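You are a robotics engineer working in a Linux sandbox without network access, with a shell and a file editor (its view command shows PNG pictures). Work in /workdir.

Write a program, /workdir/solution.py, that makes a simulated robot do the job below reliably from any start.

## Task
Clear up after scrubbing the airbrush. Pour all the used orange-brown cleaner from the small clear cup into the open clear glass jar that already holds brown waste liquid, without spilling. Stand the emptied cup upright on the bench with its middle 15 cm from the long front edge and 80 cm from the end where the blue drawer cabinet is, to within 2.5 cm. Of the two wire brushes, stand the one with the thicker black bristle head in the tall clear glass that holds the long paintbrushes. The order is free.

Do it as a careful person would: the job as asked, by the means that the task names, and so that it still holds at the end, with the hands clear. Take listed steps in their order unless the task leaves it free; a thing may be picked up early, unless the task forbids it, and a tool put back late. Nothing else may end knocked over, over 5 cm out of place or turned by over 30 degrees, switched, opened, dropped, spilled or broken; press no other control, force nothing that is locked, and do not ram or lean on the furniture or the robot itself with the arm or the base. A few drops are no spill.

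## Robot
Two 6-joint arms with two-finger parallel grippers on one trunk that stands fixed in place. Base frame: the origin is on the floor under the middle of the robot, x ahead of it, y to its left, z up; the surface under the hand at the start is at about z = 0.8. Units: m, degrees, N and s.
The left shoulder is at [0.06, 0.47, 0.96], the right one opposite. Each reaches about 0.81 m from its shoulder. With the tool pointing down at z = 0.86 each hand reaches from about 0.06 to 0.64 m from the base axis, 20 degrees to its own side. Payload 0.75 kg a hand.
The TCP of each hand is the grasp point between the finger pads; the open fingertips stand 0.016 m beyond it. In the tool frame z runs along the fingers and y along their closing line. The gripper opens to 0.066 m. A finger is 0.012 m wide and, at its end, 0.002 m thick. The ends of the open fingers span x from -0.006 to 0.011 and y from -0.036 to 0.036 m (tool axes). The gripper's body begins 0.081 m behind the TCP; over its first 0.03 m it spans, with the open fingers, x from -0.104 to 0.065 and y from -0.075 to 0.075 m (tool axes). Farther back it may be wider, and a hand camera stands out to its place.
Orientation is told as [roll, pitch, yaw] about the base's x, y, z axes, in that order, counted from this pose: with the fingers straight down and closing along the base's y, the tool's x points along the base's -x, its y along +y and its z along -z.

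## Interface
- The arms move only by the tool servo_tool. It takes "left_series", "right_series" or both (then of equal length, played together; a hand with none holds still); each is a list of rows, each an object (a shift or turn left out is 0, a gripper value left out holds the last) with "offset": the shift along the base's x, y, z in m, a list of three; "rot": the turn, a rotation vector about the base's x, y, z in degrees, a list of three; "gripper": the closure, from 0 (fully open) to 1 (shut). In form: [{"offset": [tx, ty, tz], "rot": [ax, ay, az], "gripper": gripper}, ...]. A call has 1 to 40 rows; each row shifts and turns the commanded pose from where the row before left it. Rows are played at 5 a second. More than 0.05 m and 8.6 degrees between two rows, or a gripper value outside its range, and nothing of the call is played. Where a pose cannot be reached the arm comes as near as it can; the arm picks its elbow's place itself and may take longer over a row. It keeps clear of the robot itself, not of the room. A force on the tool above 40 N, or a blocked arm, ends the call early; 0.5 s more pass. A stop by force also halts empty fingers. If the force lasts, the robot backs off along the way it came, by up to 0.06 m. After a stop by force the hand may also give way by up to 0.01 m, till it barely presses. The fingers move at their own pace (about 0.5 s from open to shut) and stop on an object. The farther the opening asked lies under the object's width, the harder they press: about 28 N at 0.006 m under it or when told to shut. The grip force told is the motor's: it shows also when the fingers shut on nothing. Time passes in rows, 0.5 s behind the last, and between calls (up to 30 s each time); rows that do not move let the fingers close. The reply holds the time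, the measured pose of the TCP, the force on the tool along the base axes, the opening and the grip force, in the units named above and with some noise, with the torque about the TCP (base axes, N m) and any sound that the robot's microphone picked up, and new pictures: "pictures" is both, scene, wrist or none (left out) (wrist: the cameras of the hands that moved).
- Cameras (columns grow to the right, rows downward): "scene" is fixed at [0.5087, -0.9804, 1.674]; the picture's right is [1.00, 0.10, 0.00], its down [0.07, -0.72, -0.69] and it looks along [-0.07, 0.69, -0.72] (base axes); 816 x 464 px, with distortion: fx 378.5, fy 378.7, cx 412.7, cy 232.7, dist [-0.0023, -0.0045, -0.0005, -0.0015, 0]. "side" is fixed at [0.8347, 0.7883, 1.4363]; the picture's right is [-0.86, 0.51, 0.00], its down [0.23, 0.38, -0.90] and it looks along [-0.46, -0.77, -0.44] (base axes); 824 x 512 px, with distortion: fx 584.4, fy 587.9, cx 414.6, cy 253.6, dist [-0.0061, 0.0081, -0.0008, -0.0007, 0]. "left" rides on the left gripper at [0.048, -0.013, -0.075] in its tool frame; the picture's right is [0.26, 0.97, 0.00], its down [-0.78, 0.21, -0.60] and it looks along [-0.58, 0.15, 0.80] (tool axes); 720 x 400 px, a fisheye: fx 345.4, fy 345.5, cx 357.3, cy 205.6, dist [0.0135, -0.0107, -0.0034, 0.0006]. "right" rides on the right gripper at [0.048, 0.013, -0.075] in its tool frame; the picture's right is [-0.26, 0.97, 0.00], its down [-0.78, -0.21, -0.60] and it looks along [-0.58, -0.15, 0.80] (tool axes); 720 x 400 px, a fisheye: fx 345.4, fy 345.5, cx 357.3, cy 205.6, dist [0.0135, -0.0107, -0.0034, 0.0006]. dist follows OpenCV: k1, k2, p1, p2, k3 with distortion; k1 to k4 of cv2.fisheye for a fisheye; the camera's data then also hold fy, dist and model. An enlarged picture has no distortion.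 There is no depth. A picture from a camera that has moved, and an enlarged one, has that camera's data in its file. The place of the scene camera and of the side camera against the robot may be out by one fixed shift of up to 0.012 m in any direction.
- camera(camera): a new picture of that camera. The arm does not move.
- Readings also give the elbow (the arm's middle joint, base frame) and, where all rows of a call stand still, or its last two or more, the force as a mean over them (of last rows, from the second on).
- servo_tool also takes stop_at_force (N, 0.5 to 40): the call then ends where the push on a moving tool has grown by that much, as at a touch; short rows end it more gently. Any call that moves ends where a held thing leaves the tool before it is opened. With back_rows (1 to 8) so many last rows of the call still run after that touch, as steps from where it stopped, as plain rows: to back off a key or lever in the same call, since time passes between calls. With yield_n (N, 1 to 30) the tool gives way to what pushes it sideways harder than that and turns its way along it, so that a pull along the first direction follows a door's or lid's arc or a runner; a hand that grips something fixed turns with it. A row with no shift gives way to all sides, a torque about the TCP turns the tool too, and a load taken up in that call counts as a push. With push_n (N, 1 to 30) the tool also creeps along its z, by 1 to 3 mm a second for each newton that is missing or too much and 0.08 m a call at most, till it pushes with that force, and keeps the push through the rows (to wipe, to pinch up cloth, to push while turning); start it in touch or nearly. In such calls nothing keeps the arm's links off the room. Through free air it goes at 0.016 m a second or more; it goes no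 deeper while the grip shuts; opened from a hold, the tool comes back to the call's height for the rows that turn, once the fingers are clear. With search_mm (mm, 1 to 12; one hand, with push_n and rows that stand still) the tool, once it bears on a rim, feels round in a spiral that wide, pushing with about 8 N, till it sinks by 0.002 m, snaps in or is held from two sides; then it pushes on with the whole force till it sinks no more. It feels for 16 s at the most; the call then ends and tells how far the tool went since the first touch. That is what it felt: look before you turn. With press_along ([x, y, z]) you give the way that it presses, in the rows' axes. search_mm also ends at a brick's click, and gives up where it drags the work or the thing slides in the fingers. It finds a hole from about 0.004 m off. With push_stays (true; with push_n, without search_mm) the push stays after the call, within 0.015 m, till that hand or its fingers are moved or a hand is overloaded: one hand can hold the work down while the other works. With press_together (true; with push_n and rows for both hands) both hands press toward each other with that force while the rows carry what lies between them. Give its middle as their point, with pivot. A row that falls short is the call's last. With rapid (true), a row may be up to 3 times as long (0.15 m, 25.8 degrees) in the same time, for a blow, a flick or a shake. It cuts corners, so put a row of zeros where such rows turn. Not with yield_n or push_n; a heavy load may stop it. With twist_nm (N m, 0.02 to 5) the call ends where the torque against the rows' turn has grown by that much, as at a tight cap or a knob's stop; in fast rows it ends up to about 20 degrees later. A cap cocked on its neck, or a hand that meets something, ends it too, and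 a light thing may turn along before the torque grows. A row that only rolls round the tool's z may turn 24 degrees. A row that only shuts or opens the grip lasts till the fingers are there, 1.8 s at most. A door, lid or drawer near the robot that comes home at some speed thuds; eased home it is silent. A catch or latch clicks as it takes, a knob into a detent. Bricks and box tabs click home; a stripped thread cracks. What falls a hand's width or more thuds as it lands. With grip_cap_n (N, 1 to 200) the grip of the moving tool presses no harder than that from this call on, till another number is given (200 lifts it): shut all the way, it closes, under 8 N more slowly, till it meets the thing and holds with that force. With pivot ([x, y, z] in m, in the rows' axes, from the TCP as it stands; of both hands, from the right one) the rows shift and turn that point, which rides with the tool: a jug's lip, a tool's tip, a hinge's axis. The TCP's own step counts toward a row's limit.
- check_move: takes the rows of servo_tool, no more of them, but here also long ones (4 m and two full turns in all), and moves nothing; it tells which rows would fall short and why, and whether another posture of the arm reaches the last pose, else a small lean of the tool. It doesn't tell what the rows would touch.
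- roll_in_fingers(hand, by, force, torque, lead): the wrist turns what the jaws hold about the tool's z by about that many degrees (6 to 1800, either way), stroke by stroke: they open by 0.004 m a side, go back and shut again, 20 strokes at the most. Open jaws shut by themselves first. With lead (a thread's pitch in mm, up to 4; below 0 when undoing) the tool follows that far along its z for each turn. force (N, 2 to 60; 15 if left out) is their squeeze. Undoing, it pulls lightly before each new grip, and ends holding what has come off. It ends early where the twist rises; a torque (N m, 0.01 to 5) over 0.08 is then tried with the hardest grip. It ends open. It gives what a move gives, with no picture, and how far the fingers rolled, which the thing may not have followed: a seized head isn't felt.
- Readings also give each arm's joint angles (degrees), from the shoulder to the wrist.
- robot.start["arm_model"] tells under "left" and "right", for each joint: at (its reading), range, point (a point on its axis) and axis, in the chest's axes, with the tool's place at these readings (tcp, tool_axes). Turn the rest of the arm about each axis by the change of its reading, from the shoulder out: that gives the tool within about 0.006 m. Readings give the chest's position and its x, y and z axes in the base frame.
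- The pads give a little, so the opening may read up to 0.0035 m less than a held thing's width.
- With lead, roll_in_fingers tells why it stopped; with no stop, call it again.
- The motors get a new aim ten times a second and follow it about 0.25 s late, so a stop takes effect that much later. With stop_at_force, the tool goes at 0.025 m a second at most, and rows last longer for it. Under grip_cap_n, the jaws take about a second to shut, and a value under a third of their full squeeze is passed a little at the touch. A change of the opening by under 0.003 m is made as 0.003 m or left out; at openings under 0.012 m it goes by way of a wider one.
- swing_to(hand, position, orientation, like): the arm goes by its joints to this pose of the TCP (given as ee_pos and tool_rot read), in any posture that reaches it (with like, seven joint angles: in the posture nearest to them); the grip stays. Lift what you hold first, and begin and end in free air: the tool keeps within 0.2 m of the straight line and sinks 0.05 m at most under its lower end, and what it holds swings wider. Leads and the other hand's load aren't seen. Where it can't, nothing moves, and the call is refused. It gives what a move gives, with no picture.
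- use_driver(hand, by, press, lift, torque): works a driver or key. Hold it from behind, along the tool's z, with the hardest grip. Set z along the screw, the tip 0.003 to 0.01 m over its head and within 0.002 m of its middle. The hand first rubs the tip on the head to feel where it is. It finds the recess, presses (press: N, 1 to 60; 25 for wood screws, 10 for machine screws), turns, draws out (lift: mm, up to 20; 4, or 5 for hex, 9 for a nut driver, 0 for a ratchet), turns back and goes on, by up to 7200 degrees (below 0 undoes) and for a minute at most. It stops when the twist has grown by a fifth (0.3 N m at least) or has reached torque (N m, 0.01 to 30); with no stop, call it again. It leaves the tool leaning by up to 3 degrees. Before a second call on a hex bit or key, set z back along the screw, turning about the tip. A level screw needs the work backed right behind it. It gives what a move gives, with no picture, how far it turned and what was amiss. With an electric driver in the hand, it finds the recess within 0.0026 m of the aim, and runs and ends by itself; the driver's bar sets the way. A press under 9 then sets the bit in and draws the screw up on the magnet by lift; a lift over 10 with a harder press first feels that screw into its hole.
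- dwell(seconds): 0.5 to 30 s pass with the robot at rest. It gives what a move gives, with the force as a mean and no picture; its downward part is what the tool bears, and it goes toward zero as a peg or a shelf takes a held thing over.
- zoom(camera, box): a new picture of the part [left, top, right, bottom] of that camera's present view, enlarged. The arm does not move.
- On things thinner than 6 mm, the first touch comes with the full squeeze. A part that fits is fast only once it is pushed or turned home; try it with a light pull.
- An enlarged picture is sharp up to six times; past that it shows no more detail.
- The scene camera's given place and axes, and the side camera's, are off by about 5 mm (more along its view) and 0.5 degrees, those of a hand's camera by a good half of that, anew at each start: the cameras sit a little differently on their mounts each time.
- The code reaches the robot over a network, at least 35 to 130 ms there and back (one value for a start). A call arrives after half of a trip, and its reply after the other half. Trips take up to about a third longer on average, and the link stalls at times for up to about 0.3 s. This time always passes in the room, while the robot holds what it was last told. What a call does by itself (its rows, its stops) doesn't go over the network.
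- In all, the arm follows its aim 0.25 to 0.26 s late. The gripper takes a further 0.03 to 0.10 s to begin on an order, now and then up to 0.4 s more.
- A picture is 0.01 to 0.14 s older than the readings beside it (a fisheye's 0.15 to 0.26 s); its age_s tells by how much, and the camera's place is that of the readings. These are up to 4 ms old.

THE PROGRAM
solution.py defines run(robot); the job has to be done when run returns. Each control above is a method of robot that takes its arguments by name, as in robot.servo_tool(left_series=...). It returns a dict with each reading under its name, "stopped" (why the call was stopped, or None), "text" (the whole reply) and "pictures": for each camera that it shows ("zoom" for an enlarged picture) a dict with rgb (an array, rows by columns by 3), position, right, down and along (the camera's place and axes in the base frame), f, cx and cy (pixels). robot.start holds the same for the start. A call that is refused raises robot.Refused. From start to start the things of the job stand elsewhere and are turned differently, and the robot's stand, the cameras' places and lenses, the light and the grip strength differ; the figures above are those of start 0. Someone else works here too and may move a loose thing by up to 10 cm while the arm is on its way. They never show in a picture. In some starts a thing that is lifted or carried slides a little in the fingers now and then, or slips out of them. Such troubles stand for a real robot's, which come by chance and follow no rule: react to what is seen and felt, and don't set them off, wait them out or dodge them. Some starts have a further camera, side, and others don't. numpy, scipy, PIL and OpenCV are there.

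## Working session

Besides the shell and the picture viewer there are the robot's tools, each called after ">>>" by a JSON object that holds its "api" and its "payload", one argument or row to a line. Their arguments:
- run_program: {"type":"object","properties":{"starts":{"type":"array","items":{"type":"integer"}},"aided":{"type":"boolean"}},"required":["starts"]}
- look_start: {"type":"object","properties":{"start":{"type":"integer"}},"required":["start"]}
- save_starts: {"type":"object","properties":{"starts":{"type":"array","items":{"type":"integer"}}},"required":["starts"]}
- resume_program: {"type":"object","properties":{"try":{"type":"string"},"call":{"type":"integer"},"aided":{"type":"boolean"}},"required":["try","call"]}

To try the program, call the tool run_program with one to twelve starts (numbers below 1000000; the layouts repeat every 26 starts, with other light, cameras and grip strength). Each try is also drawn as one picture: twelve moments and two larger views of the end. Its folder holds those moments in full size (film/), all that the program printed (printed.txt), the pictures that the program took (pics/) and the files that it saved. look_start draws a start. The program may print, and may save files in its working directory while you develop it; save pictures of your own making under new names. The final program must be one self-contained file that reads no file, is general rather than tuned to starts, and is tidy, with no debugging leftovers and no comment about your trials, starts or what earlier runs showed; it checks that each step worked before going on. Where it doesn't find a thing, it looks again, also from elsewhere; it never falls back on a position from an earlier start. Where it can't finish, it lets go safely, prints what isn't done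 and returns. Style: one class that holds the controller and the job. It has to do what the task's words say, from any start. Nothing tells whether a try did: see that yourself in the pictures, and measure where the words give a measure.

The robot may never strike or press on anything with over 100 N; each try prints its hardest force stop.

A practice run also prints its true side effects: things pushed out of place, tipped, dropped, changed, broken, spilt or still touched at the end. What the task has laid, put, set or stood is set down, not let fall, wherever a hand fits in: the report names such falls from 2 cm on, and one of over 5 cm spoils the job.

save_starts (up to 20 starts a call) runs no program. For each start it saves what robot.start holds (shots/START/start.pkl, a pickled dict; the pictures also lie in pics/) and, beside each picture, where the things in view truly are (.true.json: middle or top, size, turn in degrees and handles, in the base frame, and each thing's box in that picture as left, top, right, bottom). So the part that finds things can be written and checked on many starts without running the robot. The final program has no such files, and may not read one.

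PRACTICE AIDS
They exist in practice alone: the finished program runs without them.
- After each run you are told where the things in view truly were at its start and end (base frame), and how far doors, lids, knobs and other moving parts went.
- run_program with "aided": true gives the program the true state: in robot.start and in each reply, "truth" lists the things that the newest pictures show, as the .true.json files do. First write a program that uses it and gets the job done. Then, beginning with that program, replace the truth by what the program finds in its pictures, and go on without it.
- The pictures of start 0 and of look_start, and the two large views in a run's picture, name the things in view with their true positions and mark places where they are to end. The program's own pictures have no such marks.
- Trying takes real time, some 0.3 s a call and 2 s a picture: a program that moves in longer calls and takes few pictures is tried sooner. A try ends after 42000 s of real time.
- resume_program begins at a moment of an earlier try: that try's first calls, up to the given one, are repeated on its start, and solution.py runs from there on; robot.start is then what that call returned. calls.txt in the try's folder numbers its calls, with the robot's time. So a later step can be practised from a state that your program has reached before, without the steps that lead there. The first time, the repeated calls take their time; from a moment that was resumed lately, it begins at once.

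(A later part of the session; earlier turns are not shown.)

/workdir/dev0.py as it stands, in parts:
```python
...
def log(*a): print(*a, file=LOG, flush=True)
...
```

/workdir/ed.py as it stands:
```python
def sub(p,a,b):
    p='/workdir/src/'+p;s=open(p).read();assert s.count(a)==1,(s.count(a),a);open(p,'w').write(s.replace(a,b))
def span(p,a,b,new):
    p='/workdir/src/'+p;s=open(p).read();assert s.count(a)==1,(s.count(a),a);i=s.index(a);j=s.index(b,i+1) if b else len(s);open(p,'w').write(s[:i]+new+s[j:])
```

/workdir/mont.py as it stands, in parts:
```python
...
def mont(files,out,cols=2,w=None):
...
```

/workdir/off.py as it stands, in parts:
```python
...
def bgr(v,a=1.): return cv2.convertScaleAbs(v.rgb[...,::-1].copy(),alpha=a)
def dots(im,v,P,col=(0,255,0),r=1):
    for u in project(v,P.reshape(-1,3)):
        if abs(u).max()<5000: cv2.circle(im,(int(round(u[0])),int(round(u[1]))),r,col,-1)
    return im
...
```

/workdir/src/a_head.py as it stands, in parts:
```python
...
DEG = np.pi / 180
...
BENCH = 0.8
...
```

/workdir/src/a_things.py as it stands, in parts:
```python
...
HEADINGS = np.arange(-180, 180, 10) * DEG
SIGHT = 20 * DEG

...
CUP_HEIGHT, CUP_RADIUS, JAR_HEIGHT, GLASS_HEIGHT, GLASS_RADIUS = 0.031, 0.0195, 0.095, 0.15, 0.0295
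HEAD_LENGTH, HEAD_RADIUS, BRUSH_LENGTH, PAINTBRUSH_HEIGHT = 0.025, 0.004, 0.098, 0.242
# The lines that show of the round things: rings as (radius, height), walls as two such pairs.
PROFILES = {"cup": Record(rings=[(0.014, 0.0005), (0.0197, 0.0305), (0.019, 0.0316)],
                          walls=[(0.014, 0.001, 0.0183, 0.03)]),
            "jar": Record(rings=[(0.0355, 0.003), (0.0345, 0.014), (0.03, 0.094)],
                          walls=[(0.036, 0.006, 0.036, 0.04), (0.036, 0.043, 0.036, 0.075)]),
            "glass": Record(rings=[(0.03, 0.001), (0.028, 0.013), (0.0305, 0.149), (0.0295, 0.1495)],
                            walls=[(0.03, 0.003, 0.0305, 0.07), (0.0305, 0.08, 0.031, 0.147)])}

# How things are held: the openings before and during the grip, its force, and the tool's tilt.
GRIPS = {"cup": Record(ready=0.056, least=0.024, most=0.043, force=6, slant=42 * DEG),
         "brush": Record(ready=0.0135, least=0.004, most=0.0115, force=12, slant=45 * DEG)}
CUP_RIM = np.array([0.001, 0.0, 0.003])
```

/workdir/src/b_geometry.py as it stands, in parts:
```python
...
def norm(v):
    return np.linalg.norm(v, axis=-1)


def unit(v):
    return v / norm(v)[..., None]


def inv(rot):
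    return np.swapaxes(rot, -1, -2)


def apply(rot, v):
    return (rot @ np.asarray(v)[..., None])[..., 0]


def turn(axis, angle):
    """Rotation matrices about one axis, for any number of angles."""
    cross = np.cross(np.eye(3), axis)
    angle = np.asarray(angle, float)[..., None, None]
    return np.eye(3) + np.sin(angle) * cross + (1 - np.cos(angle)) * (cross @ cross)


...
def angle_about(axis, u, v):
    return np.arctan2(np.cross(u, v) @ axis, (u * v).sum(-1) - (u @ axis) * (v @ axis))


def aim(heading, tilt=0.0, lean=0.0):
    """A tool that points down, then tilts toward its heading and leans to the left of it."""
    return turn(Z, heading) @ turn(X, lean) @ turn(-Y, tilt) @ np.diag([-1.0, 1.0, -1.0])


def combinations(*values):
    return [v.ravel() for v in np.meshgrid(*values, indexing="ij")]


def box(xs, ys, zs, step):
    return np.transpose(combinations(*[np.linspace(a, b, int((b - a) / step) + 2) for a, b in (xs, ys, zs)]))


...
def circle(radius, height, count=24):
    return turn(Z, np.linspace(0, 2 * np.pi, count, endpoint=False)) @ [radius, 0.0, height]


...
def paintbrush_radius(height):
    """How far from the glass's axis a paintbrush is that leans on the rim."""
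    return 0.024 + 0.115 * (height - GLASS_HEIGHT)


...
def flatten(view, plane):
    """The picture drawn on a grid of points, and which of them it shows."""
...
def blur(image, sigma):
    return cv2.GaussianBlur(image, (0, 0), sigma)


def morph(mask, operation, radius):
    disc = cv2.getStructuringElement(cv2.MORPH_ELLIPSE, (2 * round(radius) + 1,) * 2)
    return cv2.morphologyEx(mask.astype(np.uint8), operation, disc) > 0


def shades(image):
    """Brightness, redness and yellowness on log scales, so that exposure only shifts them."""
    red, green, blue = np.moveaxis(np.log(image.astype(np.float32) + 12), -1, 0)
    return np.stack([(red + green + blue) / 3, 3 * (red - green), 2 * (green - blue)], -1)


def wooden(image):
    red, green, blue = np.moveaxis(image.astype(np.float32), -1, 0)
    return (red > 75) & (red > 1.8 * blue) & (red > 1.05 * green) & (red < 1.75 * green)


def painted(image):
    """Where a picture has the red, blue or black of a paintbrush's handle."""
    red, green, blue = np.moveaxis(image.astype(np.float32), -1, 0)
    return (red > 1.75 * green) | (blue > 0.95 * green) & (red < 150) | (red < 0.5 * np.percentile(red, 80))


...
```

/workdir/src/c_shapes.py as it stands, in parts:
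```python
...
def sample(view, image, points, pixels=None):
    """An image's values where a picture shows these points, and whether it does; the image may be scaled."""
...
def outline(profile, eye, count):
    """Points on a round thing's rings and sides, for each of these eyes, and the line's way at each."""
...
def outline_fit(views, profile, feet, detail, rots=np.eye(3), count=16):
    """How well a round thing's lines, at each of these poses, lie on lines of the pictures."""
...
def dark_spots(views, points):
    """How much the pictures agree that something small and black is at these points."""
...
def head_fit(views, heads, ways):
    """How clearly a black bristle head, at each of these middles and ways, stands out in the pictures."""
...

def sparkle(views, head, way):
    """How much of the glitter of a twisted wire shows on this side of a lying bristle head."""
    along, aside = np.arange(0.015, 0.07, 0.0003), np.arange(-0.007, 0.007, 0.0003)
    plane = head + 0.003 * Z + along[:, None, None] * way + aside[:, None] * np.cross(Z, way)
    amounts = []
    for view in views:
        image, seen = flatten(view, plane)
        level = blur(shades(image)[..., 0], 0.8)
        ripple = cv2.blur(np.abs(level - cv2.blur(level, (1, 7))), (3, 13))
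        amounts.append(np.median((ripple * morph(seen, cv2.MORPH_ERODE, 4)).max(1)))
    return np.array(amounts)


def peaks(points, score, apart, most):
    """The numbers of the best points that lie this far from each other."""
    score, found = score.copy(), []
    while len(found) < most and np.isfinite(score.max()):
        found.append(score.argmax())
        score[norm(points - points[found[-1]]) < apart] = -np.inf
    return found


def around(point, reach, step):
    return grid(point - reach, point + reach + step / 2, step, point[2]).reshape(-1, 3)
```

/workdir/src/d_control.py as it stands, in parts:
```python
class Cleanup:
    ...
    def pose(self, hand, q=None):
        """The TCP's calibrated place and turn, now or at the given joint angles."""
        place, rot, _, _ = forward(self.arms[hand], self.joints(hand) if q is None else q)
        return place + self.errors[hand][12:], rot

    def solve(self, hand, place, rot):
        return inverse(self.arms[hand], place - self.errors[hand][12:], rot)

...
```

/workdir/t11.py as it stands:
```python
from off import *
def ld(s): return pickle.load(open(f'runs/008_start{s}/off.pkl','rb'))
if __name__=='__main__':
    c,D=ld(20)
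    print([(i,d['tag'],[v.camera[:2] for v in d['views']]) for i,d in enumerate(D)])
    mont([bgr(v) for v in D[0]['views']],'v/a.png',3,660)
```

View /workdir/v/a.png

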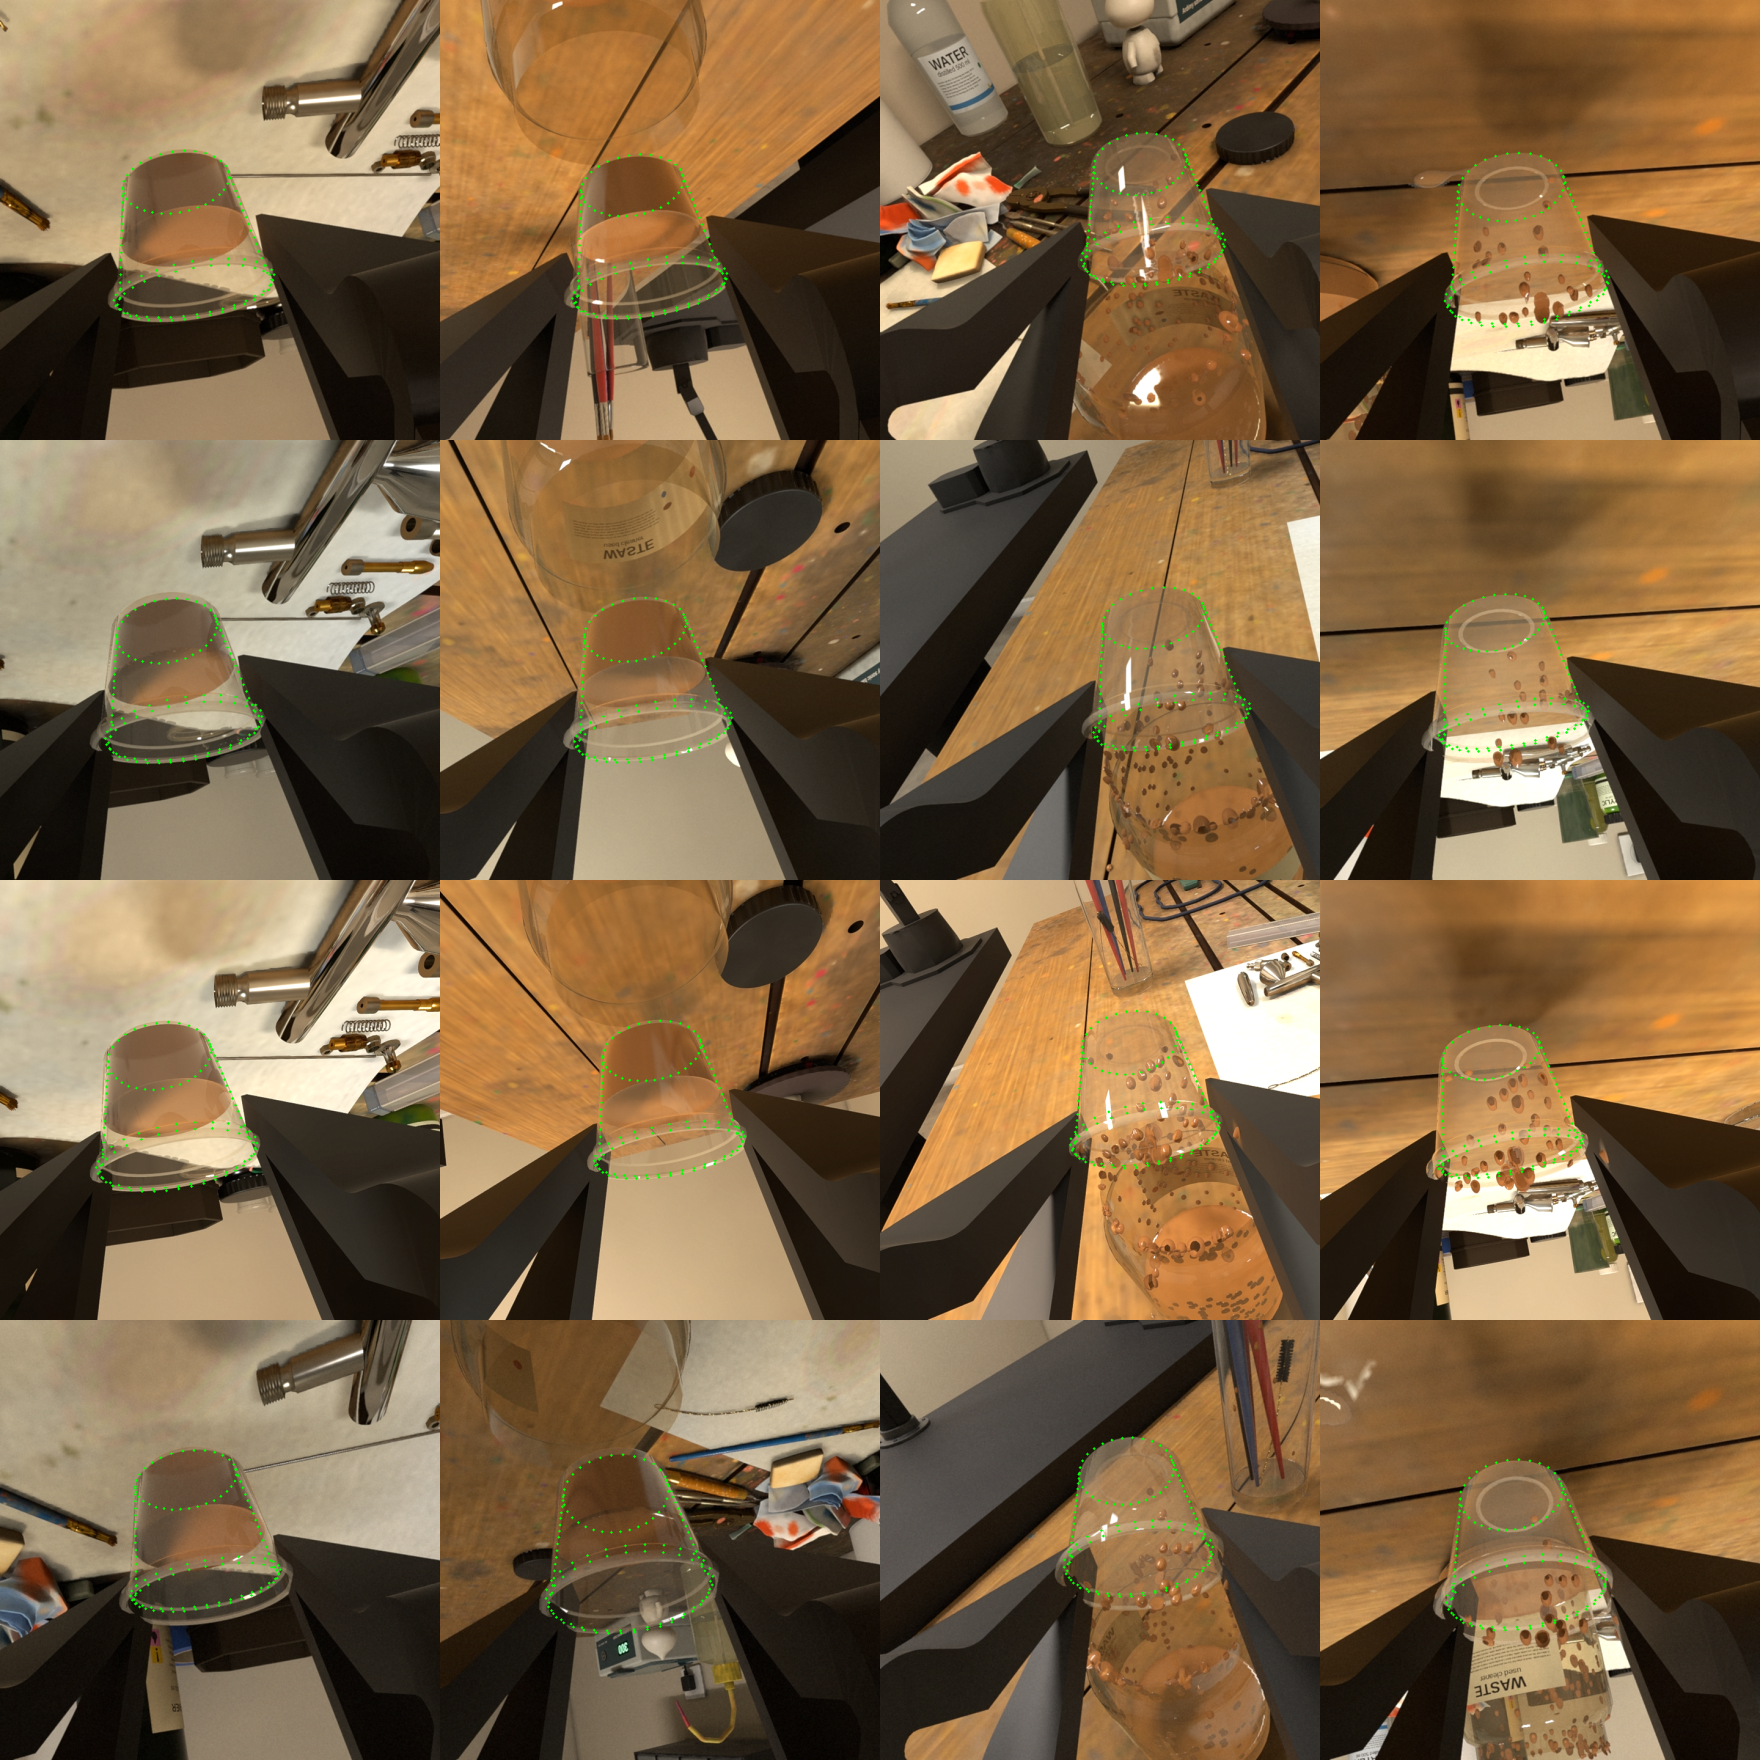

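```bash
cd /workdir && cat > t17.py <<'E'
from t11 import *
ims=[]
c,D=ld(6)
print(D[-1]['truth']['cup'],D[-1]['truth']['jar'])
for s in (3,20):
    c,D=ld(s)
    V=[d['views'][0] for d in D if d['tag']=='hand cup']
    for v in (V[1],V[3]): ims.append(cv2.resize(bgr(v,1.4)[200:560,130:490],None,fx=2,fy=2,interpolation=cv2.INTER_CUBIC))
    v=[v for v in D[-1]['views'] if v.camera=='right'][0];ims.append(bgr(v,1.3))
mont(ims,'v/a.png',3,620)
E
python3 t17.py; ls runs/008_start2 runs/008_start2/film; cat runs/008_start2/log.txt | tail -40
```

```text
{'name': 'small plastic cup', 'centre': [0.392, -0.103, 0.816], 'size': [0.039, 0.039, 0.032], 'yaw': -111.0, 'tilt': 0, 'foot_top_z': [0.8, 0.832]} {'name': 'waste jar', 'centre': [0.507, -0.324, 0.847], 'size': [0.072, 0.072, 0.095], 'yaw': 166.0, 'tilt': 0, 'foot_top_z': [0.8, 0.895]}
runs/008_start2:
calls.pkl
calls.txt
data.pkl
film
film.png
log.txt
off.pkl
pics
printed.txt
solution.py

runs/008_start2/film:
00_0s.png
01_24s.png
02_43s.png
03_69s.png
04_88s.png
05_128s.png
06_160s.png
07_194s.png
08_244s.png
09_304s.png
10_361s.png
11_440s.png
confirm brush call 95 [0.412, 0.0, 0.804] -90.0 90 [0.8, 0.808]
TROUBLE the brush is not in the hand stand_brush/take_brush/seize/insist
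confirm brush call 110 [0.411, 0.024, 0.804] 94.0 90 [0.798, 0.81]
TROUBLE brush moved [0.0012 0.0238 0.    ] stand_brush/take_brush/confirm
confirm brush call 127 [0.411, 0.024, 0.804] 94.0 90 [0.798, 0.81]
confirm brush call 134 [0.411, 0.024, 0.804] 94.0 90 [0.798, 0.81]
release call 147 t 228.0 [0.4498 0.1943 0.8183] q [ 30.  28. 103.  24.  36.  89.] F [1.2, -1.4, 5.4] w 0.0076 14.4
release brush call 149 [0.448, 0.146, 0.806] -11.0 89 [0.8, 0.813]
confirm brush call 156 [0.445, 0.146, 0.804] -12.0 90 [0.799, 0.81]
confirm brush call 171 [0.445, 0.146, 0.804] -12.0 90 [0.799, 0.81]
confirm brush call 177 [0.445, 0.146, 0.804] -12.0 90 [0.799, 0.81]
confirm glass call 193 [0.369, 0.095, 0.875] -36.0 0 [0.8, 0.95]
hand brush call 197 [0.309, 0.06, 1.026] -56.0 167 [0.977, 1.075]
   in tool [-0.0239  0.0031  0.0368] [-0.0244 -0.0012  0.0436] 0.0074
confirm glass call 203 [0.369, 0.095, 0.875] -36.0 0 [0.8, 0.95]
hand brush call 207 [0.361, 0.098, 1.021] -56.0 166 [0.973, 1.07]
   in tool [-0.0242  0.0045  0.0368] [-0.0244 -0.0012  0.0436] 0.0074
release call 215 t 310.1 [0.3653 0.0907 0.9561] q [ 64.  36.  64. -34.  95. -66.] F [-9.2, 20.7, -3.8] w 0.0074 24.0
release brush call 217 [0.371, 0.09, 0.914] -64.0 172 [0.864, 0.963]
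after brush call 226 [0.38, 0.106, 0.863] -48.0 170 [0.814, 0.912]
top brush call 228 [0.38, 0.106, 0.863] -48.0 170 [0.814, 0.912]
top brush call 230 [0.38, 0.106, 0.863] -48.0 170 [0.814, 0.912]
confirm cup call 241 [0.667, -0.102, 0.816] -90.0 1 [0.8, 0.832]
confirm cup call 250 [0.667, -0.102, 0.816] -90.0 1 [0.8, 0.832]
hand cup call 257 [0.673, -0.111, 0.854] -104.0 1 [0.838, 0.871]
   in tool [ 0.0091 -0.0104  0.0132] 0.0363
hand cup call 261 [0.492, -0.212, 0.949] -4.0 2 [0.932, 0.966]
   in tool [0.0076 0.0079 0.0143] 0.0363
confirm jar call 264 [0.484, -0.194, 0.847] 26.0 0 [0.8, 0.895]
confirm jar call 270 [0.484, -0.194, 0.847] 26.0 0 [0.8, 0.895]
hand cup call 276 [0.484, -0.21, 0.926] 63.0 119 [0.895, 0.958]
   in tool [0.0092 0.0091 0.0253] 0.0363
hand cup call 285 [0.394, -0.106, 0.831] -113.0 1 [0.815, 0.847]
   in tool [ 0.0083 -0.0087  0.0156] 0.0363
release call 288 t 419.1 [ 0.3895 -0.1007  0.8333] q [ 58.  25. 112. -76.  25. 104.] F [-0.5, -0.2, 6.7] w 0.0363 5.3
release cup call 290 [0.397, -0.107, 0.816] -114.0 1 [0.8, 0.832]
confirm cup call 299 [0.397, -0.107, 0.816] -114.0 0 [0.8, 0.832]
  err right [-0.7  0.2 -0.3  4.9 -1.7 -2.2 -0.3 -0.3 -0.2] [ 1.   4.8 -9.6 -1.2 -0.7 -0.6]
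  err left [ 0.2  0.2  0.  -3.5  2.2  1.5 -0.4  0.1 -0.1] [-1.8  3.1  1.8  0.7  0.5 -0.1]
real 633.7325263023376 cpu 52.243147714
```

View /workdir/v/a.png

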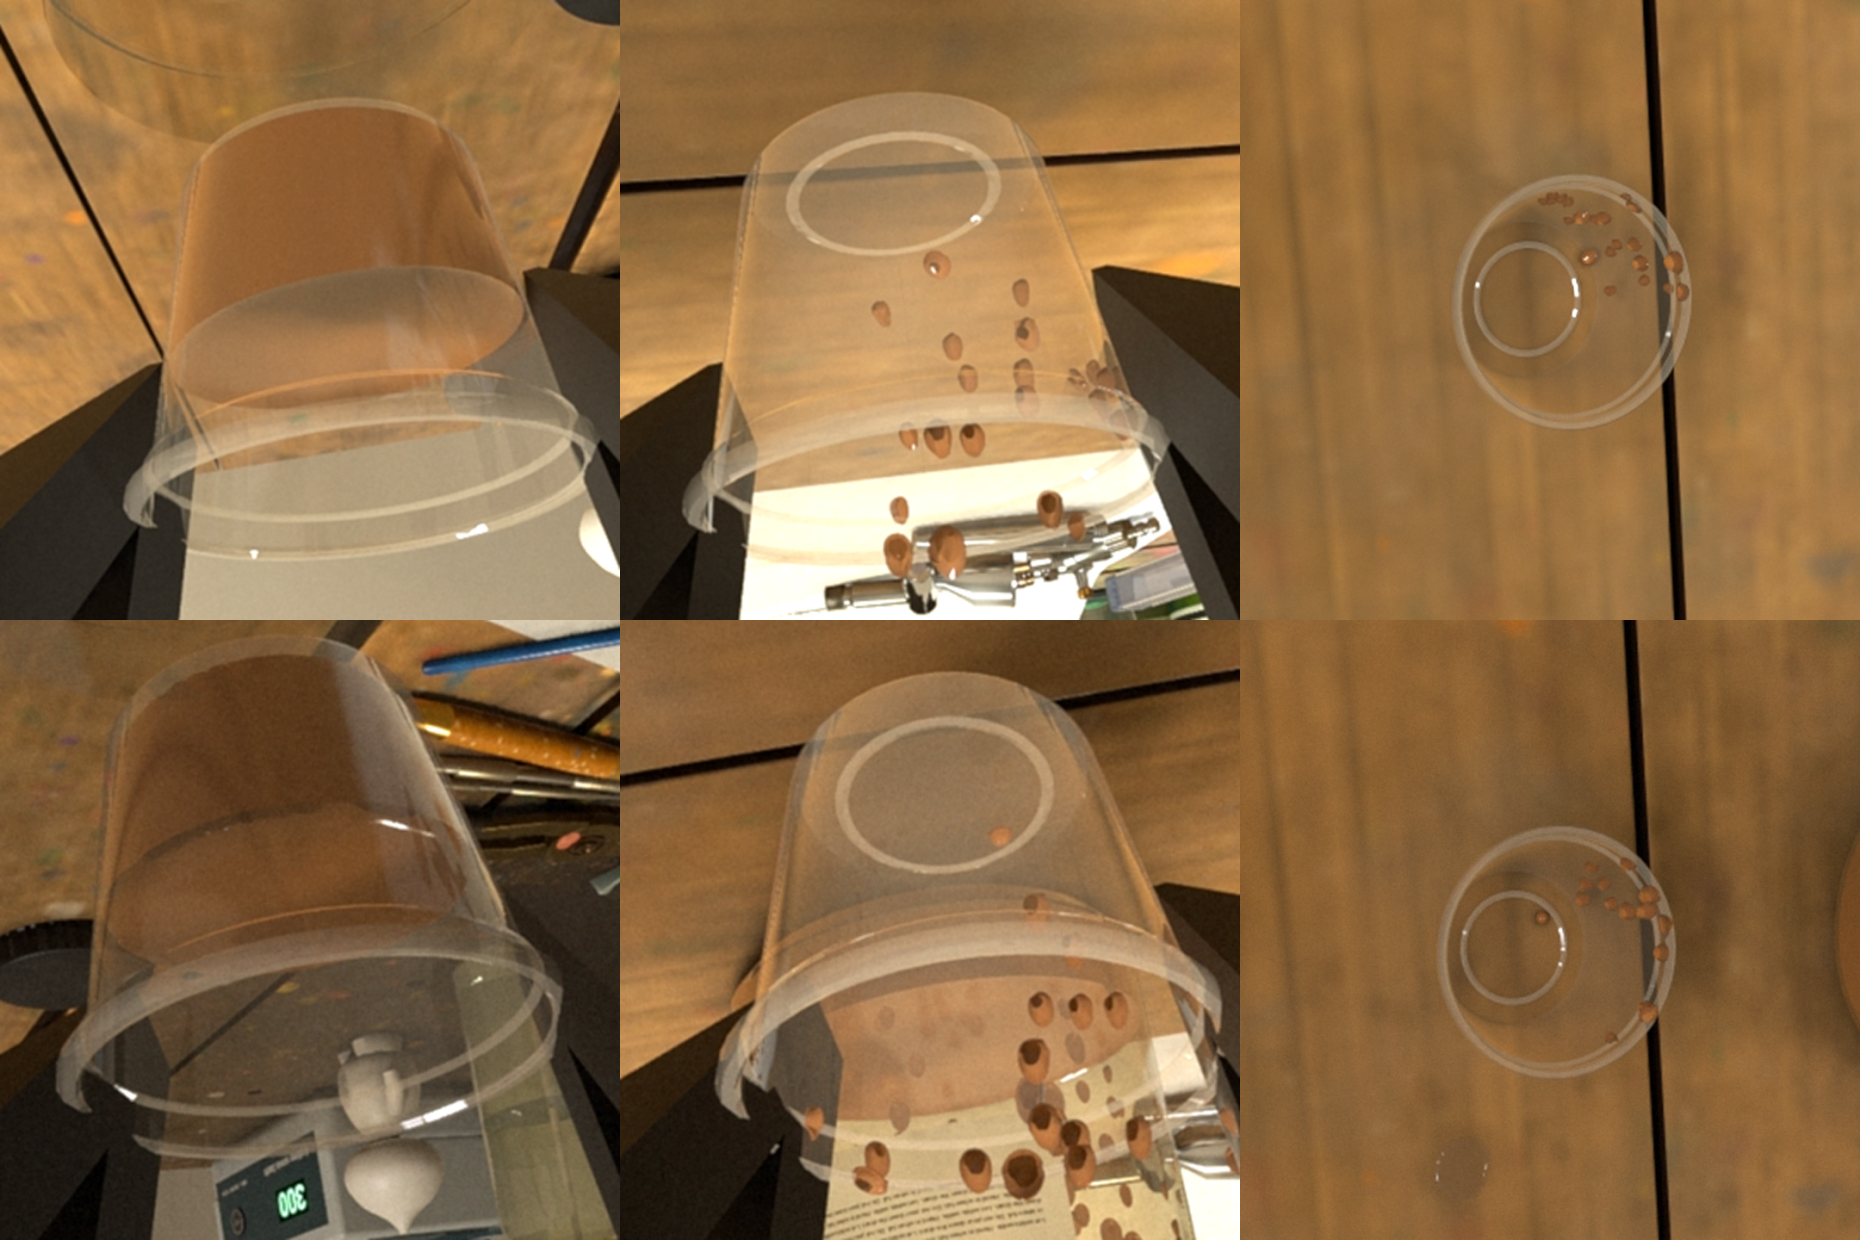

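```bash
cd /workdir && cat > t16.py <<'E'
from t11 import *
A=[]
for s in (2,3,6,20):
    c,D=ld(s)
    for d in D:
        if d['tag']=='hand cup':
            v=d['views'][0];h=d['hand'];A.append((s,v,*c.pose(h,v.q+c.errors[h][:6]),d['truth']['cup']['tilt']))
def run(prof,pr=0,ims=None):
    out=[]
    for s,v,p,R,tt in A:
        x0=x=np.r_[CUP_RIM,42*DEG]
        for st in (.002,.001,.0005):
            o=x+np.transpose(combinations(*[np.arange(-3,4)*st]*3,np.arange(-3,4)*st*40))
            rots=R@inv(aim(0.,o[:,3]));feet=p+o[:,:3]@R.T-CUP_HEIGHT*rots[...,2]
            T,N=outline_fit([v],prof,feet,.5*st,rots);sc=T[0]/(N[0]+.5);j=(sc-pr*((o-x0)**2/np.array([.01,.005,.01,.4])**2).sum(1)).argmax();x=o[j]
        k=slice(j,j+1)
        f=feet[j]+box((-.002,.002),(-.002,.002),(-.002,.002),.0007)
        e=outline_fit([v],Record(rings=[(.0095,.001)],walls=[]),f,.0003,rots[j])[0].max()
        out.append(np.r_[s,x[:3]*1e3,x[3]/DEG,sc[j],np.arccos(rots[j,2,2])/DEG,tt,e])
        if ims is not None: ims.append(dots(bgr(v,1.3),v,outline(prof,apply(inv(rots[k]),v.place-feet[k]),16)[0][0]@rots[j].T+feet[j],r=2)[170:570,110:510])
    return np.array(out)
v0=[a[1].free for a in A]
for a in A:a[1].free=None
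for rings in ([(.0197,.0305),(.019,.0316)],[(.0197,.0302),(.0185,.0316),(.0175,.0285)],[(.0197,.0302),(.0185,.0316),(.0175,.0275)],[(.0197,.0302),(.0185,.0316),(.017,.027)],[(.0197,.0302),(.0185,.0316),(.0178,.028)],[(.0197,.0298),(.019,.0316),(.0175,.028)]):
    o=run(Record(rings=[(.014,.0005)]+rings,walls=[(.014,.001,.018,.028)]),.03);print(rings,o[:,5].mean().round(3),o[:,1:5].reshape(4,4,4).std(1).mean(0).round(1),o[:,1:5].mean(0).round(1))
ims=[];print(run(Record(rings=[(.014,.0005),(.0197,.0302),(.0185,.0316),(.0175,.0275)],walls=[(.014,.001,.018,.028)]),.03,ims).round(2));mont(ims,'v/a.png',4,400)
E
python3 t16.py
```

```text
[(0.0197, 0.0305), (0.019, 0.0316)] 0.353 [0.8 0.4 1.9 2.1] [-1.3  0.4  3.1 37.4]
[(0.0197, 0.0302), (0.0185, 0.0316), (0.0175, 0.0285)] 0.327 [0.9 0.3 1.7 3. ] [-1.5  0.6  2.6 38.6]
[(0.0197, 0.0302), (0.0185, 0.0316), (0.0175, 0.0275)] 0.331 [1.  0.4 1.9 2.3] [-1.4  0.5  2.7 38.3]
[(0.0197, 0.0302), (0.0185, 0.0316), (0.017, 0.027)] 0.325 [0.9 0.4 1.7 2.2] [-1.5  0.5  2.6 38.5]
[(0.0197, 0.0302), (0.0185, 0.0316), (0.0178, 0.028)] 0.332 [0.6 0.3 1.3 1.9] [-1.6  0.6  2.9 38.8]
[(0.0197, 0.0298), (0.019, 0.0316), (0.0175, 0.028)] 0.323 [0.8 0.3 1.8 2.2] [-1.6  0.6  2.7 38.9]
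[[  2.    -4.     0.5    4.5   38.56   0.39   2.63   1.     0.34]
 [  2.    -5.5    1.     7.    38.56   0.38   5.62   2.     0.31]
 [  2.    -5.     1.     3.5   40.85   0.29 118.   119.     0.46]
 [  2.    -2.5    0.5    2.5   33.98   0.3    7.62   1.     0.79]
 [  3.    -2.     1.5    0.5   38.56   0.39   3.15   4.     0.37]
 [  3.    -1.5    1.     0.5   37.42   0.36   6.82   5.     0.32]
 [  3.    -2.5    1.     0.5   38.56   0.25 116.31 117.     0.28]
 [  3.    -4.5    1.     8.    42.     0.27   0.2    4.     0.78]
 [  6.    -0.5    0.5    2.    39.71   0.41   1.8    1.     0.43]
 [  6.    -2.     0.5    3.    42.     0.32   2.53   3.     0.23]
 [  6.    -0.5    0.     0.    38.56   0.27 115.94 119.     0.35]
 [  6.    -0.5    0.5    2.5   39.71   0.31   1.88   0.     0.89]
 [ 20.     2.     0.5    1.5   42.     0.4    0.67   1.     0.27]
 [ 20.     4.     0.     0.    36.27   0.35   8.88   6.     0.42]
 [ 20.     1.    -1.5    4.    31.69   0.27 109.11 109.     0.52]
 [ 20.     1.5   -0.5    3.    33.98   0.33   8.11  10.     0.86]]
```

```bash
cd /workdir && python3 - <<'E'
from ed import *
sub('a_things.py','SIGHT = 20 * DEG','SIGHT = 40 * DEG')
sub('a_things.py','''[(0.014, 0.0005), (0.0197, 0.0305), (0.019, 0.0316)],
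                          walls=[(0.014, 0.001, 0.0183, 0.03)]),''','''[(0.014, 0.0005), (0.0178, 0.028), (0.0197, 0.0302), (0.0185, 0.0316)],
                          walls=[(0.014, 0.001, 0.016, 0.014), (0.016, 0.015, 0.018, 0.028)]),''')
sub('a_things.py','''0.031, 0.147)])}
''','''0.031, 0.147)])}
CUP_FLOOR = Record(rings=[(0.0095, 0.001)], walls=[])
LEAST_FIT = {"cup": 0.36, "jar": 0.38, "glass": 0.34, "brush": 0.55}
''')
span('c_shapes.py','def sparkle(','def peaks(','''def wire_way(views, head, axis):
    """The way, near a lying head's axis, in which the glitter of its twisted wire runs; or None."""
    ways = circle(1, 0, 900)
    plane = head + 0.003 * Z + np.arange(0.016, 0.07, 0.0003)[:, None, None] * ways
    evidence = np.zeros(len(ways))
    for view in views:
        image, seen = flatten(view, plane)
        level = blur(shades(image)[..., 0], 0.8)
        ripple = cv2.blur(np.abs(level - cv2.blur(level, (1, 7))), (3, 13)) * morph(seen, cv2.MORPH_ERODE, 4)
        glitter = np.quantile(np.max([np.roll(ripple, k, 1) for k in range(-8, 9, 2)], 0), 0.4, axis=0) + 0.004
        evidence += np.maximum(np.log(glitter / np.quantile(glitter, 0.85)), 0)
    evidence *= np.abs(ways @ axis) > np.cos(25 * DEG)
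    ahead = ways @ ways[evidence.argmax()] > 0
    if evidence.max() < 0.7 + evidence[~ahead].max():
        return None
    return unit(ways[ahead & (evidence > 0.8 * evidence.max())].mean(0))


def best_fit(name, views, spot, reach):
    """Where near a spot of the bench the pictures show a thing best, and how well."""
    for step in (0.002, 0.0007):
        spots = around(spot, reach, step)
        if name == "brush":
            number, heading = combinations(range(len(spots)), HEADINGS[:18])
            spots, axes = spots[number], turn(Z, heading) @ X
            total, shown = head_fit(views, spots + HEAD_RADIUS * Z, axes)
        else:
            axes, (total, shown) = 0 * spots + Z, outline_fit(views, PROFILES[name], spots, 0.0003 + step / 2)
        score = total.sum(0) / (0.8 * shown.sum(0) + 0.2)
        best = score.argmax()
        spot, reach = spots[best], step
    return Record(spot=spot, axis=axes[best], score=score[best])


def likely_spots(name, views, spots):
    """The few spots, of all these, where whole pictures show something like a thing; the likeliest first."""
    if name == "brush":
        score = dark_spots(views, spots + HEAD_RADIUS * Z)
    else:
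        total, shown = outline_fit(views, PROFILES[name], spots, 0.002, count=6)
        score = total.sum(0) / (shown.sum(0) + 1)
    fits = [best_fit(name, views, spots[k], 0.004) for k in peaks(spots, score, 0.025, 6)]
    return [fit.spot for fit in sorted(fits, key=lambda fit: -fit.score)]


def paintbrush_sides(views, foot):
    """The sides of the glass to which paintbrushes lean."""
    sides, heights = circle(1, 0, 60), np.linspace(0.1, 0.175, 16)[:, None]
    points = foot + sides[:, None] * paintbrush_radius(heights) + heights * Z
    paint, seen = np.swapaxes([sample(view, painted(view.rgb), points) for view in views], 0, 1)
    share = (paint & seen).sum((0, 2)) / (seen.sum((0, 2)) + 1)
    return sides[share >= 0.4 * share.min() + 0.6 * share.max()], share


def wood_chart(views, plane):
    """Where most of the pictures, weighted by their sharpness, show wood."""
    votes = np.zeros(plane.shape[:2])
    for view in views:
        image, seen = flatten(view, plane)
        votes += (wooden(image) - 0.5) * seen * ((view.place[2] - BENCH) * view.focal[0] / norm(plane - view.place) ** 2) ** 2
    return votes > 0


def first_edge(top, plane):
    """The straight edge where the bench's top begins along the first axis: its inward normal and offset."""
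    crossing = np.flatnonzero(top.sum(0) > 0.6 * top.sum(0).max())
    points = plane[top.argmax(0)[crossing], crossing, :2]
    dx, dy, x, y = cv2.fitLine((1000 * points).astype(np.float32), cv2.DIST_L1, 0, 0.01, 0.0001).ravel()
    normal = np.array([-dy, dx], float)
    normal *= np.sign(normal @ (plane[1, 0] - plane[0, 0])[:2])
    offset = normal @ [x, y] / 1000
    if np.mean(np.abs(points @ normal - offset) < 0.005) < 0.5 or top[0].mean() > 0.3:
        raise RuntimeError("an edge of the bench does not show")
    return normal, offset


''')
E
cat > t17.py <<'E'
from t11 import *
ims=[]
for s in (2,3,6,20):
    c,D=ld(s);W=D[0]['views'];t=time.time()
    for v in W:
        if v.fisheye: v.free[norm(np.indices(v.free.T.shape).T - v.centre) > 350]=0
    wood=wood_chart(W,c.plane);top=morph(morph(wood,cv2.MORPH_OPEN,6),cv2.MORPH_CLOSE,20)
    (n1,o1),(n2,o2)=first_edge(top,c.plane),first_edge(top.T,c.plane.swapaxes(0,1))
    goal=np.linalg.solve([n1,n2],[o1+.15,o2+.8]);T=D[0]['truth']
    print(s,n1,o1,n2,o2,goal,'rel cup',c.found['cup'][:2]-goal,'rel glass err',c.found['glass'][:2]-goal-(np.array(T['glass']['centre'])-T['cup']['centre'])[:2]-[.277,-.002],time.time()-t)
    ims+=[cv2.cvtColor((wood*127+top*128).astype(np.uint8),cv2.COLOR_GRAY2BGR)]
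    sides,sh=paintbrush_sides(W,c.found['glass']);k=int(round(T['glass']['yaw']/6));print(' '.join(f'{x*100:.0f}' for x in np.roll(sh,-k)));print(np.sort((angle_about(Z,X,sides)/DEG-T['glass']['yaw'])%360).round())
mont(ims,'v/a.png',2,900)
E
python3 t17.py
```

```text
2 [0.9999 0.0151] 0.2396013102213557 [-0.0294  0.9996] -0.902359556706004 [ 0.391  -0.0909] rel cup [0.276  0.0019] rel glass err [-0.003  -0.0001] 1.0042335987091064
60 73 95 91 87 71 63 72 88 85 79 53 41 40 40 55 90 89 68 45 48 75 80 68 40 13 10 6 2 10 11 3 9 8 10 8 4 3 7 14 14 13 19 12 11 16 11 19 27 26 26 28 41 38 32 22 22 32 42 56
[  6.  12.  18.  24.  30.  36.  42.  48.  54.  60.  96. 102. 108. 126. 132. 138. 360.]
3 [ 1. -0.] 0.24149818975926896 [0. 1.] -0.895999995822365 [ 0.3915 -0.096 ] rel cup [ 0.2755 -0.005 ] rel glass err [-0.0005 -0.001 ] 0.979133129119873
28 52 89 93 89 49 44 71 83 87 69 28 15 17 24 58 75 77 71 60 68 70 81 66 54 44 39 39 41 43 32 28 29 33 32 31 45 40 32 27 21 18 19 23 26 31 31 26 29 38 43 41 39 33 27 22 19 18 16 20
[ 12.  18.  24.  42.  48.  54.  60.  96. 102. 108. 120. 126. 132. 138.]
6 [1.     0.0081] 0.2388326571646017 [-0.0118  0.9999] -0.9049103592775442 [ 0.3897 -0.1003] rel cup [0.2793 0.0023] rel glass err [0.0003 0.0053] 0.8684127330780029
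58 72 78 80 79 75 68 87 95 94 74 24 20 19 24 47 88 93 72 45 68 77 75 58 37 23 17 18 18 16 9 11 19 27 34 37 31 35 55 34 20 20 25 32 36 32 10 27 40 46 47 39 30 34 39 37 38 45 47 48
[  7.  13.  19.  25.  31.  37.  43.  49.  55.  61.  97. 103. 109. 121. 127. 133.]
20 [ 1. -0.] 0.1904999855842488 [0.0054 1.    ] -0.9426889239886205 [ 0.3405 -0.1445] rel cup [ 0.2735 -0.0075] rel glass err [-0.0025 -0.0055] 0.8613631725311279
66 74 89 91 88 77 69 76 82 84 73 49 37 38 48 68 97 96 54 32 58 77 77 39 13 12 4 1 1 1 1 1 1 3 4 3 6 7 8 8 12 15 11 7 6 22 29 17 13 7 19 29 22 25 22 27 36 38 44 57
[  5.  11.  17.  23.  29.  35.  41.  47.  53.  59.  89.  95. 101. 125. 131. 359.]
```

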